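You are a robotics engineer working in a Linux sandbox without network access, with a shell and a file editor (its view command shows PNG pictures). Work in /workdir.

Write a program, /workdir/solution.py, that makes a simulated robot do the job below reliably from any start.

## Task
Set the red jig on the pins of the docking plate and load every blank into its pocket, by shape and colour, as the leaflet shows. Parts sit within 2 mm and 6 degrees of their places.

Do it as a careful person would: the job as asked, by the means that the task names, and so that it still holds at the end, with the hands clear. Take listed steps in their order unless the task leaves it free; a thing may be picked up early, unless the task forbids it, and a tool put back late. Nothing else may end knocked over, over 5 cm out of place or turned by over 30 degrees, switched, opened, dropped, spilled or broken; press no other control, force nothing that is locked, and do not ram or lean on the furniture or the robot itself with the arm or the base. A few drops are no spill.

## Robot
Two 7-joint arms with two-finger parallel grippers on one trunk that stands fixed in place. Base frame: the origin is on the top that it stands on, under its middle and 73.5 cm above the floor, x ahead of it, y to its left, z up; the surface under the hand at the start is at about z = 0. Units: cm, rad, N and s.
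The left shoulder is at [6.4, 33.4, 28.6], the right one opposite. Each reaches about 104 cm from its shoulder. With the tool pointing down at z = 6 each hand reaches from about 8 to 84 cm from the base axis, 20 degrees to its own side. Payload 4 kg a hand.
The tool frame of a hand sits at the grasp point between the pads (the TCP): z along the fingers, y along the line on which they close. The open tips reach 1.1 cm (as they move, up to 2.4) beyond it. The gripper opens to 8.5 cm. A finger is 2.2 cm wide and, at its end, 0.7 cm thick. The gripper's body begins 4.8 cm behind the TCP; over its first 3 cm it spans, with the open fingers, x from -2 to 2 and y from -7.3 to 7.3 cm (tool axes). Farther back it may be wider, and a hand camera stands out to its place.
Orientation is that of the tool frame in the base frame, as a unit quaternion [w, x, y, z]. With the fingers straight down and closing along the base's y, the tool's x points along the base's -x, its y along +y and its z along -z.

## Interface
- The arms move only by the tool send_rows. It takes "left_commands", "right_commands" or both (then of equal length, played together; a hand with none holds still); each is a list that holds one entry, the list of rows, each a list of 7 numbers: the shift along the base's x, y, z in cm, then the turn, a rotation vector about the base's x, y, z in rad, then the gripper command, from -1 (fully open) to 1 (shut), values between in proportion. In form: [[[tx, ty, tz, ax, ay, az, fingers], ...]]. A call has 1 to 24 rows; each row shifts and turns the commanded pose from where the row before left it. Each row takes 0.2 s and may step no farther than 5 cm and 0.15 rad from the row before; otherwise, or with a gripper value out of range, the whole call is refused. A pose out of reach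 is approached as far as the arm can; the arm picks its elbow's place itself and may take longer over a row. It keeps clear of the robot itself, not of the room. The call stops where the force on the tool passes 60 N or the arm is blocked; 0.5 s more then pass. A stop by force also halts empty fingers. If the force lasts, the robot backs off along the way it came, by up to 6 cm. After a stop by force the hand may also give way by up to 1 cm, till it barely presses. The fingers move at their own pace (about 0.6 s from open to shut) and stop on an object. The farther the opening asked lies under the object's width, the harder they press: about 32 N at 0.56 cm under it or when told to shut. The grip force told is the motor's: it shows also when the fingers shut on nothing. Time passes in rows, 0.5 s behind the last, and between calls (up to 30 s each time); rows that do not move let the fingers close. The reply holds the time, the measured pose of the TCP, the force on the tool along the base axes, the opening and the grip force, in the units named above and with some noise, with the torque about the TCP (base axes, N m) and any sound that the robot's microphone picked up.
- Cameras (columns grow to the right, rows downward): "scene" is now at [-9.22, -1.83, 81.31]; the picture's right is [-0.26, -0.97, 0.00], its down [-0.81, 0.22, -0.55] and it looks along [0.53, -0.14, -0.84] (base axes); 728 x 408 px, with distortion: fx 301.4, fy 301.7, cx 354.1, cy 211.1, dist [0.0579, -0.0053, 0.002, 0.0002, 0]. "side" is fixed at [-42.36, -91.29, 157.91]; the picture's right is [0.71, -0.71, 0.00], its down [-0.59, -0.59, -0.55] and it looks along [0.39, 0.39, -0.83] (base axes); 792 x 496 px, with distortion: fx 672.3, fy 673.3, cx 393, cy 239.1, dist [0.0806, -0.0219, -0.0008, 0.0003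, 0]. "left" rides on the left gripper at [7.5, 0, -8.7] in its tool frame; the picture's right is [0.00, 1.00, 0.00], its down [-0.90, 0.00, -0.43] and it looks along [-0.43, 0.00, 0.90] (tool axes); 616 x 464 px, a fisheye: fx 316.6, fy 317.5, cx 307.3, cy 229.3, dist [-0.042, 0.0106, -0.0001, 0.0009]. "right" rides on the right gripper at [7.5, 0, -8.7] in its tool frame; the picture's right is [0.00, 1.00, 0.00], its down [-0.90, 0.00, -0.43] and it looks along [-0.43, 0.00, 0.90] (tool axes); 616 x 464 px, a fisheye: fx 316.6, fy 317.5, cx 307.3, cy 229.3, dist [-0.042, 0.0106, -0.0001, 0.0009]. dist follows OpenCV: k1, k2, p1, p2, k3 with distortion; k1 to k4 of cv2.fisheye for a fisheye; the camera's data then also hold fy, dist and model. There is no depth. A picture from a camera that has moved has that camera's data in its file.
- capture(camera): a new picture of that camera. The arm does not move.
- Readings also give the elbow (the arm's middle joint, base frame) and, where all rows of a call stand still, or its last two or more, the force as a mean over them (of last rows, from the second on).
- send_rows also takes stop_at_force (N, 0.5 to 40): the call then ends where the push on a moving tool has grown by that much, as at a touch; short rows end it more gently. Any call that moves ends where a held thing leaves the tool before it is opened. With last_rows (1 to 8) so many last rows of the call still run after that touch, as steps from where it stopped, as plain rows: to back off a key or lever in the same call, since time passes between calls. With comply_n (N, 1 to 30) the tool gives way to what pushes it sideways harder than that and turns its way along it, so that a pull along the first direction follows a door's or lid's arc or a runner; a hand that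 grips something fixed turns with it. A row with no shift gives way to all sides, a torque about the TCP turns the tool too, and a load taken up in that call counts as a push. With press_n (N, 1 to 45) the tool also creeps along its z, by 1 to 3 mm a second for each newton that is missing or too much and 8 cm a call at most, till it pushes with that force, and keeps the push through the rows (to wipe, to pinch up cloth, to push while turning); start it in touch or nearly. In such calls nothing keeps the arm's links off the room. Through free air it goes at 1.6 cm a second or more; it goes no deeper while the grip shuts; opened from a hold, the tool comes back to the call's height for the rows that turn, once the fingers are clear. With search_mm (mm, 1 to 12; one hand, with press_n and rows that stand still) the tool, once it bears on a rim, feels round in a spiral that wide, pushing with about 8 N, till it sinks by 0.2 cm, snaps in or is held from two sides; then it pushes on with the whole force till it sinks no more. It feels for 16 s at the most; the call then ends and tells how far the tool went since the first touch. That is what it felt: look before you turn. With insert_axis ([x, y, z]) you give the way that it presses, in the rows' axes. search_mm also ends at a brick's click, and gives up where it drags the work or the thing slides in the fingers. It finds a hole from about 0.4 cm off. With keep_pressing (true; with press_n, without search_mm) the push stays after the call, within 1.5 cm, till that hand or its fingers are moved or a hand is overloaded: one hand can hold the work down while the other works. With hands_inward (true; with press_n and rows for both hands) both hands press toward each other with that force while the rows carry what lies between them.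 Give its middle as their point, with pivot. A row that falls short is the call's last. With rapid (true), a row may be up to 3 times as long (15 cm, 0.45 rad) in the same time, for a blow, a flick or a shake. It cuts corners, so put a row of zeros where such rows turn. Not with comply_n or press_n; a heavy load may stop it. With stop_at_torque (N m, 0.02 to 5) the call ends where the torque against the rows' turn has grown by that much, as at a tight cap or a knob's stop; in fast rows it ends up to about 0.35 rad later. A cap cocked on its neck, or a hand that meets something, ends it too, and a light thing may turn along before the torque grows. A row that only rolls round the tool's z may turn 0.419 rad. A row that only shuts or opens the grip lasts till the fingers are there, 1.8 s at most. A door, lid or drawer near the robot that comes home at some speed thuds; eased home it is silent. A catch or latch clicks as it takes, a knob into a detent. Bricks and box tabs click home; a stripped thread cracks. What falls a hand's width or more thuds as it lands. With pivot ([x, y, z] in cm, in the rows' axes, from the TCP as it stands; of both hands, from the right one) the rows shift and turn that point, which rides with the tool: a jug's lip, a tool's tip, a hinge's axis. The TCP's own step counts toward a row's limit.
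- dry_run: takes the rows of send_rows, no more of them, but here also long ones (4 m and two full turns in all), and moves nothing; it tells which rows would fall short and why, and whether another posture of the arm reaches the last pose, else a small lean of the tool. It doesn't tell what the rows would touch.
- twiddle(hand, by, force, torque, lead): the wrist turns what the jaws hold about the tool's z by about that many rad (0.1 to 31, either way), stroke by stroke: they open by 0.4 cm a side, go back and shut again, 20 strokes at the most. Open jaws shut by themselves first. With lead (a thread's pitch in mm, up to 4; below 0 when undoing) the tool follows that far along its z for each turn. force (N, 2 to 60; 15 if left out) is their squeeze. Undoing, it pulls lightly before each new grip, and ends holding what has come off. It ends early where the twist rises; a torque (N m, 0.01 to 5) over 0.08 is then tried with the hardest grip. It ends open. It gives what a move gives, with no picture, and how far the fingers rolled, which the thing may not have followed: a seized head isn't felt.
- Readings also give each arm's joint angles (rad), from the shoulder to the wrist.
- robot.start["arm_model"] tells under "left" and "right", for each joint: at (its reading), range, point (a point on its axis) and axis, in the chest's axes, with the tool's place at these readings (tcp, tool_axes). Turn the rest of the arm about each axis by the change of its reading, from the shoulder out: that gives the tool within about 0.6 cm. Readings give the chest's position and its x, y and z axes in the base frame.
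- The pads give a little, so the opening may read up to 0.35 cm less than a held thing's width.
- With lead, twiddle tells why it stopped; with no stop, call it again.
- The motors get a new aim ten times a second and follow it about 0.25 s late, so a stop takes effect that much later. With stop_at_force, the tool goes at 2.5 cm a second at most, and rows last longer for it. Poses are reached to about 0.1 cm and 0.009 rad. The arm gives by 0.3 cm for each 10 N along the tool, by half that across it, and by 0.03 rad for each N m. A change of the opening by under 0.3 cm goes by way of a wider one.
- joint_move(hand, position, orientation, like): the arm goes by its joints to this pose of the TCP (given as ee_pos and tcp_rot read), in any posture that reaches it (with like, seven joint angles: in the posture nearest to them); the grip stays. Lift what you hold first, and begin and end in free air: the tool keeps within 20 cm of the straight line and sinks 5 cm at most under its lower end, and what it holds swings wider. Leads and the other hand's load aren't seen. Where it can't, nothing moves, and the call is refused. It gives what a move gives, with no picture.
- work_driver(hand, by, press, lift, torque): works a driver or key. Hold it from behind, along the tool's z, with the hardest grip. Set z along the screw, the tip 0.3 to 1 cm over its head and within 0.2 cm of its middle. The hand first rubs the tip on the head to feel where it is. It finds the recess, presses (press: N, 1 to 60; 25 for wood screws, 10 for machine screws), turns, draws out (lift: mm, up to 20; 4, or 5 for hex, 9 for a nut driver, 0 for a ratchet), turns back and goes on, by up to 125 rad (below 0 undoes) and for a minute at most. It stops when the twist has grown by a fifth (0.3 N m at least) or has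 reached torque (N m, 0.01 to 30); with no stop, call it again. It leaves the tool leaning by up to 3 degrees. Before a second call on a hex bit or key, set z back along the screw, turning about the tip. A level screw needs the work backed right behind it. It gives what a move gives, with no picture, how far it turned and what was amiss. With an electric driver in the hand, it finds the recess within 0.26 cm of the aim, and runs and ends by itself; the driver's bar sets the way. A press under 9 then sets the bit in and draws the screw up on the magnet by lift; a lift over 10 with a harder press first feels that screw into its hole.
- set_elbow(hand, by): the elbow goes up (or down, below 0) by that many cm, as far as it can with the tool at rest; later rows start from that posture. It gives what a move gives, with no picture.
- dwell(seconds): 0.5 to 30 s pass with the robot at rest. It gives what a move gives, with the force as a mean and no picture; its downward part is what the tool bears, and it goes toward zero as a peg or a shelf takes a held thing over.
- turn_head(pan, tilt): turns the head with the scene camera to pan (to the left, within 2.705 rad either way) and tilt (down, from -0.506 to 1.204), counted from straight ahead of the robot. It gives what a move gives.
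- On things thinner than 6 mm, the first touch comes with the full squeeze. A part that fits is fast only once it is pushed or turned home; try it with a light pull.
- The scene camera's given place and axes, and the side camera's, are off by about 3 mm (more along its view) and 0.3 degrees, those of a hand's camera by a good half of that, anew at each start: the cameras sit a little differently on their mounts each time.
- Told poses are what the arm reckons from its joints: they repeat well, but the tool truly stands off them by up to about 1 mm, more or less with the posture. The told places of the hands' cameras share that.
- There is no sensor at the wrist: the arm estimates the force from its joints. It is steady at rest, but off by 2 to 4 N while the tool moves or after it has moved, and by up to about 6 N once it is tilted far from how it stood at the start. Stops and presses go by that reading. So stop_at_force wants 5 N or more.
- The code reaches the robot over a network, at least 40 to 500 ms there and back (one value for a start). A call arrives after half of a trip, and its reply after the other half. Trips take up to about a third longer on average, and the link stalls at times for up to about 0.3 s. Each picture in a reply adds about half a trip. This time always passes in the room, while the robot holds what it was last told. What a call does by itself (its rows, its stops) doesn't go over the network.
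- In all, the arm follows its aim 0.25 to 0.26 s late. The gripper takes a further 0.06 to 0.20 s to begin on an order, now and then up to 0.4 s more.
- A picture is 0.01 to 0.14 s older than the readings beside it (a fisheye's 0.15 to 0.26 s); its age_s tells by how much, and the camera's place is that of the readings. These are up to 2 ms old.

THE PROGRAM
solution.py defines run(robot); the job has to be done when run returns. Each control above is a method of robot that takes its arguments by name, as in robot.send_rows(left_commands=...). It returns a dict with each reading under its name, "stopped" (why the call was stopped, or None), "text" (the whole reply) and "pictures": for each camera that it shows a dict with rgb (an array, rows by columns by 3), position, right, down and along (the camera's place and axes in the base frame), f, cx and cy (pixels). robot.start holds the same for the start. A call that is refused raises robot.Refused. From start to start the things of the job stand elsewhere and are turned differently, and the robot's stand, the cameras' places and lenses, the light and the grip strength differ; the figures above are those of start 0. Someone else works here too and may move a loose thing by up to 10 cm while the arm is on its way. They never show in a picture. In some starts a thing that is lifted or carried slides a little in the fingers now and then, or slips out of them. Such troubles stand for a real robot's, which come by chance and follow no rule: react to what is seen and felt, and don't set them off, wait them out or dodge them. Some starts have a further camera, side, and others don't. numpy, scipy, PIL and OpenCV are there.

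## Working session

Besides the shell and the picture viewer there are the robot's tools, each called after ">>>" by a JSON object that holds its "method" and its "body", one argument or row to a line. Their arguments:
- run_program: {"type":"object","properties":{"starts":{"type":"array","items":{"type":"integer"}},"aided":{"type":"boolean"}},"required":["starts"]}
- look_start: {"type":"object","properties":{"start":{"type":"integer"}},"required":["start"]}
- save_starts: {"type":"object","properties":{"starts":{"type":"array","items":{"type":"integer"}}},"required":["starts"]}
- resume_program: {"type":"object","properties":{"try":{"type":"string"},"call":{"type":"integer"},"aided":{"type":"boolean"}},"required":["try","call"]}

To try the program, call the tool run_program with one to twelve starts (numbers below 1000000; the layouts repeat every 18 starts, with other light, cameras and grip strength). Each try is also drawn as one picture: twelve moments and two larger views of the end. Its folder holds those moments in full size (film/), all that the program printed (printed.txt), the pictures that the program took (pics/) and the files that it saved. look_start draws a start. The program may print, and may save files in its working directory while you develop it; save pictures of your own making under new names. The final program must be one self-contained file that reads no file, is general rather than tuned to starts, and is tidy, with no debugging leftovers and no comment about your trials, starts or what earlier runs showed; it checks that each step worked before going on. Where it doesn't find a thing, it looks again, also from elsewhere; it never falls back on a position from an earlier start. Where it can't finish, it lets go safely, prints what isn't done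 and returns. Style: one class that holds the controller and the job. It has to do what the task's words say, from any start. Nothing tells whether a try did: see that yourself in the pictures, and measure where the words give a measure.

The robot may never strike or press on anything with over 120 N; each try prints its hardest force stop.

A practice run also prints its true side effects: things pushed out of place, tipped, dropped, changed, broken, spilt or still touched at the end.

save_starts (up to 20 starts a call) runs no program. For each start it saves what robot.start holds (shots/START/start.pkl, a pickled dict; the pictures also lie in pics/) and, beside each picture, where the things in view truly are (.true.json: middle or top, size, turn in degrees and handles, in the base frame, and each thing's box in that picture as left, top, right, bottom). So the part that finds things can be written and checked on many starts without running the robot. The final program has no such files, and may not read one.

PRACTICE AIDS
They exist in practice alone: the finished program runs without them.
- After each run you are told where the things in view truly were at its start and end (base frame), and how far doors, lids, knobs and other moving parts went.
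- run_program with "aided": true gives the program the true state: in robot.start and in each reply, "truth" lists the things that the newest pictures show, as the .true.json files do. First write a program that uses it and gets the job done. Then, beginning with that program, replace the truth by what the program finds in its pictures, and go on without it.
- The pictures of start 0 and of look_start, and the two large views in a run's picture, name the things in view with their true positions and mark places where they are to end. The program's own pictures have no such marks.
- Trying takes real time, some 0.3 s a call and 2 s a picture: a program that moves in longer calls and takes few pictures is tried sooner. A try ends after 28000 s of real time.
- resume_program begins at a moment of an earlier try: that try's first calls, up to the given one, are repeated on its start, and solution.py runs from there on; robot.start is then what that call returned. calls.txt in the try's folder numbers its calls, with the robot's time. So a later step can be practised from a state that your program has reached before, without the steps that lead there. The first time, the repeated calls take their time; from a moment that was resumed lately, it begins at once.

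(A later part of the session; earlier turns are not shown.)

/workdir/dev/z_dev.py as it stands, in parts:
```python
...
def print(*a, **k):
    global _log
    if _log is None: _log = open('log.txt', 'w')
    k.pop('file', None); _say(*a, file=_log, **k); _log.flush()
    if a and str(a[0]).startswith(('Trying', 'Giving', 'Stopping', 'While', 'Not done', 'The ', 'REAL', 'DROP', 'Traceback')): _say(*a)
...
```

```bash
cd /workdir; cp -r src dev/src_018; ls runs/018_start3006 | grep -v '^c0'; python - <<'E'
import re,glob
import numpy as np
for f in sorted(glob.glob('/workdir/runs/018*/log.txt')):
    T=open(f).read()
    q=np.array([[float(x) for x in m.split()] for m in re.findall(r" q \[([^\]]*)\]",T)])
    F=np.array([[float(x) for x in m.split(',')] for m in re.findall(r" F \[([^\]]*)\]",T)])
    low=np.array([float(x) for x in re.findall(r"LOWER (-?[\d.]+)",T)])
    seat=re.findall(r"SEAT (\d+) (\w+) (\w+) ([\d.]+) (\d+) \[([^\]]*)\]",T)
    ok=[s for s in seat if s[2]=='True']; d=np.array([[float(x) for x in s[5].split()] for s in ok])
    aim=np.array([[float(a),float(b)] for a,b in re.findall(r"AIM \d+ \w+ jig \[[^\]]*\] \d+ ([\d.]+) blank \[[^\]]*\] \d+ ([\d.]+)",T)])
    print(f[18:-8],'flip',(q[:,5]<-0.3).sum(),'maxF %.0f'%np.linalg.norm(F,axis=1).max(),'rim',(low>0.25).sum(),'/',len(low),'dry',T.count(' dry '),'ref',T.count('REFUSED'),'seat minshare',min(s[3] for s in ok),'maxxy %.2f'%np.hypot(d[:,0],d[:,1]).max(),'z %.2f %.2f'%(d[:,2].min(),d[:,2].max()),'tilt %.2f'%np.hypot(d[:,4],d[:,5]).max(),'aim',aim.min(0),'surveys',T.count('survey/capture'),'plate looks',T.count('measure_plate/look_round/look_at/capture'),'calib',T.count('calibrate/look_round/look_at/capture'))
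E
grep -h REFUSED runs/018*/log.txt | cut -c1-300 | sort | uniq -c
```

```text
calls.txt
caps.pkl
film
film.png
log.txt
pics
printed.txt
solution.py
start3006 flip 0 maxF 10 rim 4 / 17 dry 0 ref 0 seat minshare 0.77 maxxy 0.12 z -0.12 0.04 tilt 0.08 aim [0.82 0.72] surveys 2 plate looks 2 calib 6
start3007 flip 0 maxF 7 rim 0 / 16 dry 0 ref 0 seat minshare 0.80 maxxy 0.12 z -0.16 0.04 tilt 0.12 aim [0.79 0.74] surveys 1 plate looks 2 calib 6
start3011 flip 0 maxF 6 rim 1 / 16 dry 0 ref 0 seat minshare 0.85 maxxy 0.12 z -0.12 0.05 tilt 0.09 aim [0.9  0.73] surveys 3 plate looks 2 calib 6
start3012 flip 0 maxF 12 rim 4 / 16 dry 0 ref 0 seat minshare 0.81 maxxy 0.11 z -0.17 0.01 tilt 0.07 aim [0.85 0.79] surveys 1 plate looks 2 calib 6
start3013 flip 0 maxF 11 rim 4 / 16 dry 0 ref 0 seat minshare 0.71 maxxy 0.13 z -0.16 0.06 tilt 0.11 aim [0.8 0.8] surveys 1 plate looks 2 calib 6
start3014 flip 0 maxF 14 rim 3 / 17 dry 0 ref 0 seat minshare 0.79 maxxy 0.09 z -0.12 0.04 tilt 0.06 aim [0.84 0.73] surveys 3 plate looks 2 calib 6
start3016 flip 0 maxF 12 rim 3 / 16 dry 0 ref 0 seat minshare 0.69 maxxy 0.09 z -0.15 0.00 tilt 0.09 aim [0.86 0.62] surveys 1 plate looks 2 calib 6
start3017 flip 0 maxF 13 rim 2 / 16 dry 0 ref 0 seat minshare 0.86 maxxy 0.09 z -0.13 0.01 tilt 0.06 aim [0.91 0.79] surveys 1 plate looks 2 calib 6
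start3019 flip 2 maxF 13 rim 3 / 16 dry 0 ref 0 seat minshare 0.85 maxxy 0.11 z -0.14 0.03 tilt 0.10 aim [0.83 0.9 ] surveys 1 plate looks 2 calib 6
start3020 flip 0 maxF 9 rim 2 / 16 dry 0 ref 0 seat minshare 0.84 maxxy 0.10 z -0.22 0.03 tilt 0.08 aim [0.85 0.72] surveys 1 plate looks 2 calib 6
start3022 flip 3 maxF 6 rim 2 / 16 dry 6 ref 0 seat minshare 0.75 maxxy 0.13 z -0.14 0.05 tilt 0.08 aim [0.86 0.92] surveys 3 plate looks 2 calib 6
start3023 flip 0 maxF 13 rim 2 / 16 dry 0 ref 0 seat minshare 0.77 maxxy 0.11 z -0.12 0.03 tilt 0.09 aim [0.87 0.88] surveys 1 plate looks 2 calib 6
```

View /workdir/runs/018_start3012/film.png

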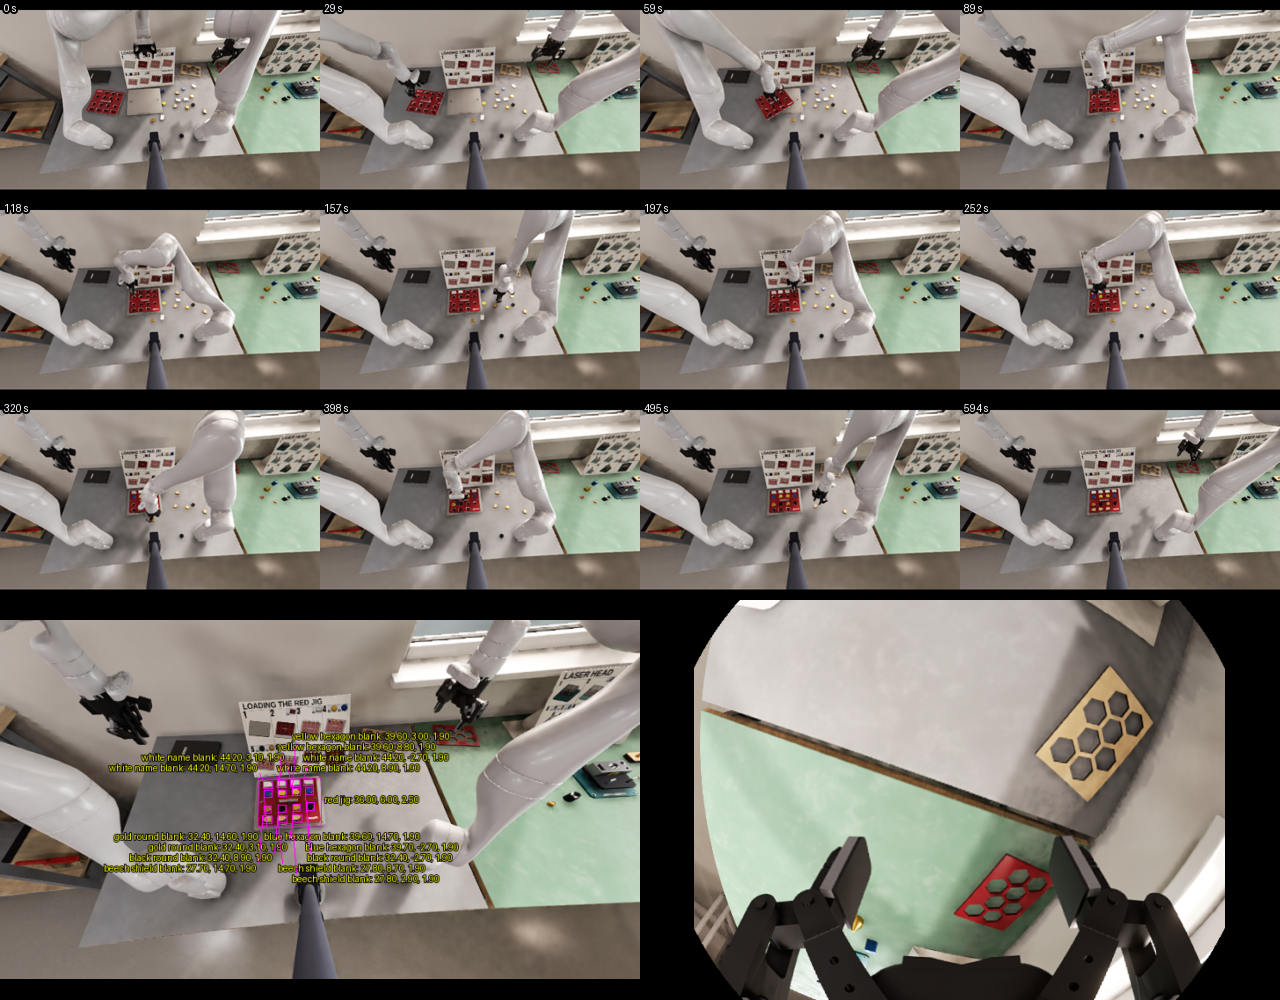

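```bash
cd /workdir && cat dev/build.sh && wc -l src/*.py && cat src/a_model.py src/b_geom.py
```

```text
#!/bin/bash
cd /workdir
cat src/[a-y]_*.py > solution.py
[ "$1" = final ] || cat dev/z_dev.py >> solution.py
python -c "import ast;ast.parse(open('solution.py').read())" && wc -l solution.py
   81 src/a_model.py
  286 src/b_geom.py
  234 src/c_vision.py
  169 src/d_blanks.py
  734 src/e_job.py
 1504 total
"""Set the red jig on the docking plate's pins and load the blanks as the leaflet shows.

Lengths are in cm and angles in rad, in the base frame. A pose is (x, y, z, yaw, roll, pitch).
A thing's pose is that of the middle of its top face. A hand's pose is that of the point between
its fingertips, with z up the fingers, y along their closing line and the camera on the -x side.
"""
from contextlib import suppress
from functools import lru_cache
from itertools import islice, product
from types import SimpleNamespace

import cv2
import numpy as np
from scipy.spatial.transform import Rotation

PI = np.pi


def regular(corners, radius):
    angles = np.arange(corners) * 2 * PI / corners
    return radius * np.column_stack([np.cos(angles), np.sin(angles)])


def rectangle(half_x, half_y):
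    return np.array([(-half_x, -half_y), (half_x, -half_y), (half_x, half_y), (-half_x, half_y)])


# Shapes: the outline, how often it repeats in a full turn, the bevel at its foot, the sides that it
# can stand on as (the way they face, how far out), and the grips as (turn, width, x, cost).
NAME = SimpleNamespace(
    outline=np.array([(-1.9, -1.3), (1.9, -1.3), (1.9, 0.4), (1.0, 1.3), (-1.9, 1.3)]), repeats=1, bevel=0.0,
    sides=[(PI / 2, 1.3), (-PI / 2, 1.3), (0, 1.9), (PI, 1.9)],
    grips=[(0, 2.6, 0, 0), (PI, 2.6, 0, 0), (PI / 2, 3.8, 0, 1.5), (-PI / 2, 3.8, 0, 1.5)])
HEXAGON = SimpleNamespace(
    outline=regular(6, 1.6), repeats=6, bevel=0.09, sides=[(PI / 2, 1.39)],
    grips=[(k * PI / 3, 2.8, 0, 0) for k in range(6)])
ROUND = SimpleNamespace(
    outline=regular(24, 1.405), repeats=24, bevel=0.09, sides=[(0, 1.4)],
    grips=[(k * PI / 6, 2.8, 0, 0) for k in range(12)])
SHIELD = SimpleNamespace(
    outline=np.array([(-1.8, -1.3), (0.1, -1.3), (1.1, -0.8), (1.8, 0), (1.1, 0.8), (0.1, 1.3), (-1.8, 1.3)]),
    repeats=1, bevel=0.02, sides=[(PI / 2, 1.3), (-PI / 2, 1.3), (PI, 1.8)],
    grips=[(0, 2.6, -0.5, 0), (PI, 2.6, -0.5, 0)])
JIG = SimpleNamespace(outline=rectangle(12.2, 10.5), repeats=1, grips=[(0, 1.8, 0, 0), (PI, 1.8, 0, 0)])
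BLANKS = {"white": NAME, "blue": HEXAGON, "yellow": HEXAGON, "gold": ROUND, "black": ROUND, "beech": SHIELD}
SHAPES = {**BLANKS, "jig": JIG}

# The leaflet's loading steps in their order: (colour, x, y, turn) in the jig, FRONT at the lower right.
POCKETS = [
    ("white", -8.7, 8.2, 0), ("white", -2.9, 8.2, 0), ("white", 2.9, 8.2, PI), ("white", 8.7, 8.2, PI),
    ("blue", -8.7, 3.6, 0), ("yellow", -2.9, 3.6, 0), ("yellow", 2.9, 3.6, 0), ("blue", 8.7, 3.6, 0),
    ("gold", -8.7, -3.6, 0), ("black", -2.9, -3.6, 0), ("gold", 2.9, -3.6, 0), ("black", 8.7, -3.6, 0),
    ("beech", -8.78, -8.2, PI), ("beech", -2.82, -8.2, 0), ("beech", 2.98, -8.2, 0),
]
BLANK_HEIGHT, JIG_HEIGHT, POCKET_DEPTH, POCKET_RIM = 1.4, 1.0, 0.6, 0.165
HANDLE, HANDLE_HEIGHT = rectangle(4.0, 0.9), 2.4
PLATE, PLATE_HEIGHT = rectangle(14.0, 12.0), 0.8
PINS, PIN_HEIGHT = (-11.0, 11.0), 1.5
RESTING_HEIGHTS = (1.4, 2.2, 2.6, 3.2, 4.0)  # a blank's top on: table, plate, pocket, jig, seated blank
BENCH_FRONT, BENCH_BACK, BENCH_SIDE = 47.0, 39.5, 62.0  # the free bench top, from the plate's middle
SHEET_HALF_WIDTH, SHEET_LENGTH, SHEET_SLOPE, SHEET_FOOT = 21.0, 29.7, PI / 3, 0.8
SHEET_PICTURES = [(-5, 19.3), (5, 18.8), (15, 18.9), (-15, 6.0), (-5, 5.9), (5, 7.1), (15, 6.5)]

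SHOULDERS = {"left": np.array([6.4, 33.4, 28.6]), "right": np.array([6.4, -33.4, 28.6])}
UPPER_ARM, FOREARM = 42.1, 31.4
STAND = [  # the arms' feet and shoulders, and the mast's foot, neck, bracket and pole: outline, top's middle, depth
    (regular(12, 5.3), (5.45, 33, 11), 11), (regular(12, 5.3), (5.45, -33, 11), 11),
    (regular(12, 5.7), (6, 33, 36), 25), (regular(12, 5.7), (6, -33, 36), 25), (regular(12, 5.5), (0, 0, 4.5), 4.5),
    (rectangle(3.6, 3.6), (0, 0, 9), 9), (rectangle(10.1, 2.6), (-3, 0, 11), 3.5), (rectangle(7, 2), (-4.5, 0, 99), 90)]
TIP, WRIST, FULL_OPENING = 2.37, 33.4, 8.5  # the TCP and the wrist from the fingertips

TILTS = (0.0, 0.17, -0.17, 0.35, -0.35, 0.52, -0.52, 0.78, -0.78)
LIFT = 2.2  # how high things are carried
STANDOFF, JIG_STANDOFF = 4.4, 11.0  # how far back a hand looks before it grips
GRIP_PLAY, RELEASE_PLAY = 1.2, 0.7  # how much wider than a thing the fingers open
DEEP = -1.05  # fingertips from a blank's top face: the firmest grip, too deep to seat it by
BLANK_GRIP_LEVELS = ((-0.7, 0.0), (-0.45, 2.0), (DEEP, 0.5))  # level and cost
JIG_GRIP_LEVELS = ((0.45, 0.0),)
RIGHTING_GRIPS = ((PI / 2, -0.7), (3 * PI / 4, -1.15))  # tilt and level, for a blank on its side or upside down
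LIKELY, SURE = 0.54, 0.67  # scores of a blank's match
ATTEMPTS, LOOKS, SURVEYS = 8, 10, 20  # for one thing: grips, and close looks and wide looks before a grip


# ---------------------------------------------------------------- geometry

def wrap(angle, period=2 * PI):
    return (angle + period / 2) % period - period / 2


def pose_of(x, y, z, yaw=0.0, roll=0.0, pitch=0.0):
    return np.array([x, y, z, yaw, roll, pitch], float)


def raised(pose, height):
    return pose + pose_of(0, 0, height)


def axes_of(pose):
    """The axes (columns) of one pose or of many."""
    return Rotation.from_euler("ZXY", pose[..., 3:]).as_matrix()


def pose_from(place, axes):
    return np.concatenate([place, Rotation.from_matrix(axes).as_euler("ZXY")], axis=-1)


def combined(outer, inner):
    """Poses that are given in the frame of another pose, in the frame round that one."""
    axes = axes_of(outer)
    return pose_from(outer[..., :3] + (axes @ inner[..., :3, None])[..., 0], axes @ axes_of(inner))


def inverse(pose):
    return pose_from(-pose[:3] @ axes_of(pose), axes_of(pose).T)


def apart(first, second):
    """The distance and the angle between two poses."""
    turn = Rotation.from_matrix(axes_of(first).T @ axes_of(second))
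    return np.linalg.norm(first[:3] - second[:3]), turn.magnitude()


def placed(points, pose):
    """Points of a thing (rows of x, y and perhaps z) in the base frame, at one pose or at many."""
    points = np.atleast_2d(np.asarray(points, float))
    return points @ axes_of(pose)[..., :points.shape[-1]].swapaxes(-1, -2) + pose[..., None, :3]


def seen_from(pose, points):
    """Base frame points in the level frame of a thing."""
    cos, sin = np.cos(pose[3]), np.sin(pose[3])
    return (np.asarray(points)[..., :3] - pose[:3]) @ np.array([[cos, -sin, 0], [sin, cos, 0], [0, 0, 1]])


def resting(pose, heights, tolerance):
    """A measured pose set level at one of these heights, if it is close to that."""
    height = min(heights, key=lambda height: abs(height - pose[2]))
    flat = abs(height - pose[2]) < tolerance and np.hypot(*pose[4:]) < 0.12
    return pose_of(*pose[:2], height, pose[3]) if flat else pose


def pocket_pose(index, jig):
    """The pose of a blank that sits in its pocket."""
    _, x, y, turn = POCKETS[index]
    return combined(jig, pose_of(x, y, BLANK_HEIGHT - POCKET_DEPTH, turn))


def between(path, stride, twist):
    """Poses along a path, from its first one on, at most a stride and a twist apart."""
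    poses = [path[0]]
    for start, end in zip(path, path[1:]):
        turn = np.linalg.norm((end - start)[3:])
        count = int(max(np.linalg.norm((end - start)[:3]) / stride, turn / twist)) + 1
        poses += list(np.linspace(start, end, count + 1)[1:])
    return np.array(poses)


def outline(polygon, step, z=0.0, grow=0.0, face=1):
    """Points along a polygon's sides, as rows of x, y, z, the outward normal's x, y and the face.

    The face is 1 where they border a thing's top, -1 at its foot and 0 in between.
    """
    rows = []
    for start, end in zip(polygon, np.roll(polygon, -1, axis=0)):
        length = np.linalg.norm(end - start)
        along = (end - start) / length
        normal = np.array([along[1], -along[0]])
        count = max(1, round(length / step))
        for share in (np.arange(count) + 0.5) / count:
            rows.append([*(start + share * length * along + grow * normal), z, *normal, face])
    return np.array(rows)


def prism(polygon, top, bottom):
    return np.array([(x, y, z) for x, y in polygon for z in (top, bottom)])


def polygon_gap(polygon, points):
    """How far points lie outside a convex polygon; below zero inside."""
    sides = np.roll(polygon, -1, axis=0) - polygon
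    normals = sides[:, ::-1] * [1, -1] / np.linalg.norm(sides, axis=1, keepdims=True)
    return (points[..., :2] @ normals.T - (polygon * normals).sum(axis=1)).max(axis=-1)


def solid(polygon, pose, depth=99.0, floor=False):
    """An upright prism under a pose; a floor may be approached more closely from above."""
    return SimpleNamespace(polygon=polygon, pose=pose, depth=depth, weight=4 if floor else 1)


def solid_gap(body, points):
    """How far points lie from a solid; only right up to 1 cm."""
    gaps, low = np.ones(points.shape[:-1]), points[..., 2] < body.pose[2] + 1
    local = seen_from(body.pose, points[low])
    gaps[low] = np.max([polygon_gap(body.polygon, local), body.weight * local[:, 2], -body.depth - local[:, 2]], axis=0)
    return gaps


def blank_edges(shape, step=0.2):
    foot = outline(shape.outline, 1.5 * step, shape.bevel - BLANK_HEIGHT, face=-1)
    return np.vstack([outline(shape.outline, step), foot])


@lru_cache
def jig_edges(step):
    """The borders of the jig's red face, with normals that point into the red."""
    parts = [outline(JIG.outline, step) * [1, 1, 1, -1, -1, 1]]
    for colour, x, y, turn in POCKETS:
        rim = outline(SHAPES[colour].outline, 0.1, grow=POCKET_RIM)
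        rim = rim[np.linspace(0, len(rim), round(11 / step), endpoint=False).astype(int)]
        parts.append(rim * np.where([1, 1, 0, 1, 1, 0], np.cos(turn), 1) + [x, y, 0, 0, 0, 0])
    return np.vstack(parts)


@lru_cache
def skin_of(kind):
    """Points on the rims of a blank, or on the underside of the jig."""
    if kind != "jig":
        return blank_edges(SHAPES[kind], 0.6)[:, :3]
    return np.array(list(product(np.linspace(-12.2, 12.2, 17), np.linspace(-10.5, 10.5, 15), [-JIG_HEIGHT])))


def body_of(kind, pose):
    """The corners of what stands out of a thing: a whole blank, or the jig's handle."""
    if kind == "jig":
        return placed(prism(HANDLE, HANDLE_HEIGHT, 0.0), pose)
    return placed(prism(SHAPES[kind].outline, 0.0, -BLANK_HEIGHT), pose)


def solid_of(thing):
    """The upright prism round a blank or the jig's handle."""
    corners = body_of(thing.kind, thing.pose)
    return solid(cv2.convexHull(np.float32(corners[:, :2].round(2)))[:, 0], pose_of(0, 0, corners[:, 2].max()))


def sheet_points(across, up):
    """Points on the leaflet's face, from the table under the middle of its foot."""
    across, up = np.broadcast_arrays(across, up)
    return np.stack([across, up * np.cos(SHEET_SLOPE), SHEET_FOOT + up * np.sin(SHEET_SLOPE)], axis=-1)


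def sheet_gap(leaflet, points):
    """How far points lie from the leaflet and the room under it."""
    x, y, z = np.moveaxis(seen_from(leaflet, points), -1, 0)
    _, back, top = sheet_points(0.0, SHEET_LENGTH)
    before = np.maximum((z - SHEET_FOOT) * np.cos(SHEET_SLOPE) - y * np.sin(SHEET_SLOPE), -y)
    return np.max([np.abs(x) - SHEET_HALF_WIDTH, before, y - back, z - top], axis=0)


def tip_rise(opening):
    """How far the fingertips draw back as the fingers open."""
    return 0.027 * max(opening - 1.5, 0) ** 2 - 0.03


def finger_sections(opening, play=0.0):
    """Cross-sections of one finger and its links in the hand's frame, from the tip up."""
    tip, inner = tip_rise(opening), (opening + play) / 2
    sections = [(tip, 1.1, inner, inner + 0.75), (tip + 0.65, 1.1, inner, inner + 0.75),
                (tip + 0.7, 1.1, inner, inner + 1.4), (tip + 3.9, 1.1, inner, inner + 1.45),
                (tip + 4.6, 1.4, inner, inner + 3.1), (7.2, 2.0, 0.0, max(5.8, inner + 3.1)), (9.7, 2.0, 0.0, 7.0)]
    return np.array([[(x, y, z) for x in (-half, 0, half) for y in (near, far)]
                     for z, half, near, far in sections])


@lru_cache
def hand_points(opening, play=0.0):
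    """Points on the skin of the fingers, the hand, its cameras and the wrist, in the hand's frame."""
    sections = finger_sections(opening, play)
    finger = np.vstack([sections, (sections[2:-1] + sections[3:]) / 2]).reshape(-1, 3)
    body = [(x, y, z) for x, y in regular(8, 4.0) for z in (11.4, 14.4, 18.4, 23.4, 28.4, WRIST)]
    for xs, half_width, zs in (((-6.2, -8.0, -9.7), 1.6, (10.4, 13.9)), ((5.9,), 1.7, (10.4, 14.4)),
                               ((-4.5, -7.6), 4.4, (16.4, 18.9))):
        body += list(product(xs, (-half_width, 0, half_width), zs))
    return np.vstack([finger, finger * [1, -1, 1], body])


def play_for(kind):
    return 2 * GRIP_PLAY if kind == "jig" else GRIP_PLAY


def tilt_cost(tilt):
    """A hand works best upright, and sees least when its camera is on the low side."""
    return 6 * np.abs(tilt) + 3 * np.maximum(-tilt, 0)


def makeshift_grips(shape):
    """Grips across a blank's corners; they serve only to get it out of a tight spot."""
    for turn in np.arange(12) * PI / 6:
        if all(abs(wrap(turn - grip[0])) > 0.1 for grip in shape.grips):
            width = round(2 * float(np.abs(shape.outline @ [-np.sin(turn), np.cos(turn)]).max()), 1)
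            yield turn, width, 0, 3 * width


@lru_cache
def grips_of(kind):
    """All grips on a thing: the hand's poses in its frame, widths, costs, and which are alike by symmetry."""
    def leans(levels, short=0.0):
        return [(tilt, level + 1.1 * abs(np.sin(tilt)), (0.75 - short) * np.sin(2 * tilt), extra)
                for tilt in TILTS for level, extra in levels if not short or abs(tilt) > 0.5]

    shape, holds, widths, costs, styles = SHAPES[kind], [], [], [], []
    grips = list(product(shape.grips, leans(JIG_GRIP_LEVELS if kind == "jig" else BLANK_GRIP_LEVELS)))
    if kind != "jig":
        awkward = leans([(DEEP, 6.0)], short=0.6)
        awkward += [(side * tilt, level, side * 0.5, 0.0) for side in (1, -1) for tilt, level in RIGHTING_GRIPS]
        grips += [*product(shape.grips, awkward), *product(makeshift_grips(shape), awkward + leans([(DEEP, 0.5)]))]
    for (turn, width, x, cost), (tilt, level, beyond, extra) in grips:
        holds.append(pose_of(x - beyond * np.cos(turn), -beyond * np.sin(turn), level - tip_rise(width), turn, 0, tilt))
        widths.append(width)
        costs.append(cost + extra + tilt_cost(tilt))
        styles.append((tilt, level, width, turn if shape.repeats == 1 else 0))
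    alike = (np.array(styles)[:, None] == np.array(styles)).all(axis=2)
    return np.array(holds), widths, np.array(costs), alike


def lowering_hold(hold):
    """The hold to set a thing down by. Held edge-on, it then falls onto its foot; upside down, it ends on its side."""
    return hold if abs(hold[5]) < 1 else pose_of(*hold[:2], -0.2, hold[3], 0, np.copysign(PI / 4, hold[5]))


def arm_state(hand, poses):
    """For hand poses, with the elbow up: the last joint's roll, the upper arm's lean, and the slack to the limits."""
    axes = axes_of(poses)
    reach = poses[..., :3] + WRIST * axes[..., 2] - SHOULDERS[hand]
    length, way = np.linalg.norm(reach, axis=-1), np.arctan2(reach[..., 1], reach[..., 0])
    spread = (length ** 2 + FOREARM ** 2 - UPPER_ARM ** 2) / (2 * length * FOREARM)
    slope = np.arcsin(reach[..., 2] / length) - np.arccos(np.clip(spread, -1, 1))
    forearm = np.stack([np.cos(slope) * np.cos(way), np.cos(slope) * np.sin(way), np.sin(slope)], axis=-1)
    upper = reach - FOREARM * forearm
    lean = np.arctan2(upper[..., 0] * np.cos(way) + upper[..., 1] * np.sin(way), upper[..., 2])
    x, y, z = np.moveaxis((forearm[..., None, :] @ axes)[..., 0, :], -1, 0)
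    roll = np.arctan2(y, -x)
    slack = [(2.85 - np.abs(way)) / 0.4, (length - 24.8) / 4, (70.5 - length) / 6, (lean - 0.08) / 0.2,
             (1.95 - np.arccos(-z)) / 0.3, (2.9 - np.abs(roll)) / 0.4]
    return SimpleNamespace(roll=roll, lean=lean, slack=np.min(slack, axis=0))


def strain(hand, *poses):
    """The cost of how close an arm comes to its limits at these poses; endless beyond them."""
    slack = np.min([arm_state(hand, pose).slack for pose in poses], axis=0)
    return np.where(slack < 0, np.inf, 2 * np.maximum(1 - slack, 0))


def paths_between(start, goal):
    """Paths between two poses, turning either way, at several heights and with detours; the shortest first."""
    detours = [(0, 0, 0.5, 0.5), (0, 0, 0, 1), (0, 0, 1, 0)]
    detours += [(x, y, 0.5, turned) for x, y in [*regular(8, 8), *regular(8, 20)] for turned in (0, 0.5, 1)]
    short, paths = wrap(goal[3] - start[3]), []
    for turn, rise in product((short, short - np.copysign(2 * PI, short)), (None, 0, 2.5, 7, 15, 27)):
        end = np.array([*goal[:3], start[3] + turn, *goal[4:]])
        first, last = start.copy(), end.copy()
        if rise is not None:
            first[2] = last[2] = max(start[2], end[2], min(start[2], end[2]) + rise)
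        for x, y, gone, turned in detours:
            via = first + (last - first) * np.repeat([gone, turned], 3) + pose_of(x, y, 0)
            paths.append(np.array([start, first, via, last, end]))
    legs = np.diff(paths, axis=1)
    lengths = np.maximum(np.linalg.norm(legs[..., :3] * [1, 1, 2], axis=2), 20 * np.linalg.norm(legs[..., 3:], axis=2))
    order = np.argsort(lengths.sum(axis=1).round(3), kind="stable")
    return [paths[index][[0, 1, 3, 4]] if index % len(detours) == 0 else paths[index] for index in order]


def rows_along(poses, opening):
    """Rows of send_rows that lead from the first of these hand poses through the others."""
    axes = axes_of(poses)
    shifts = np.diff(poses[:, :3] + TIP * axes[..., 2], axis=0)
    turns = Rotation.from_matrix(axes[1:] @ axes[:-1].swapaxes(1, 2)).as_rotvec()
    return np.column_stack([shifts, turns, np.full(len(turns), 1 - 2 * opening / FULL_OPENING)]).tolist()
```

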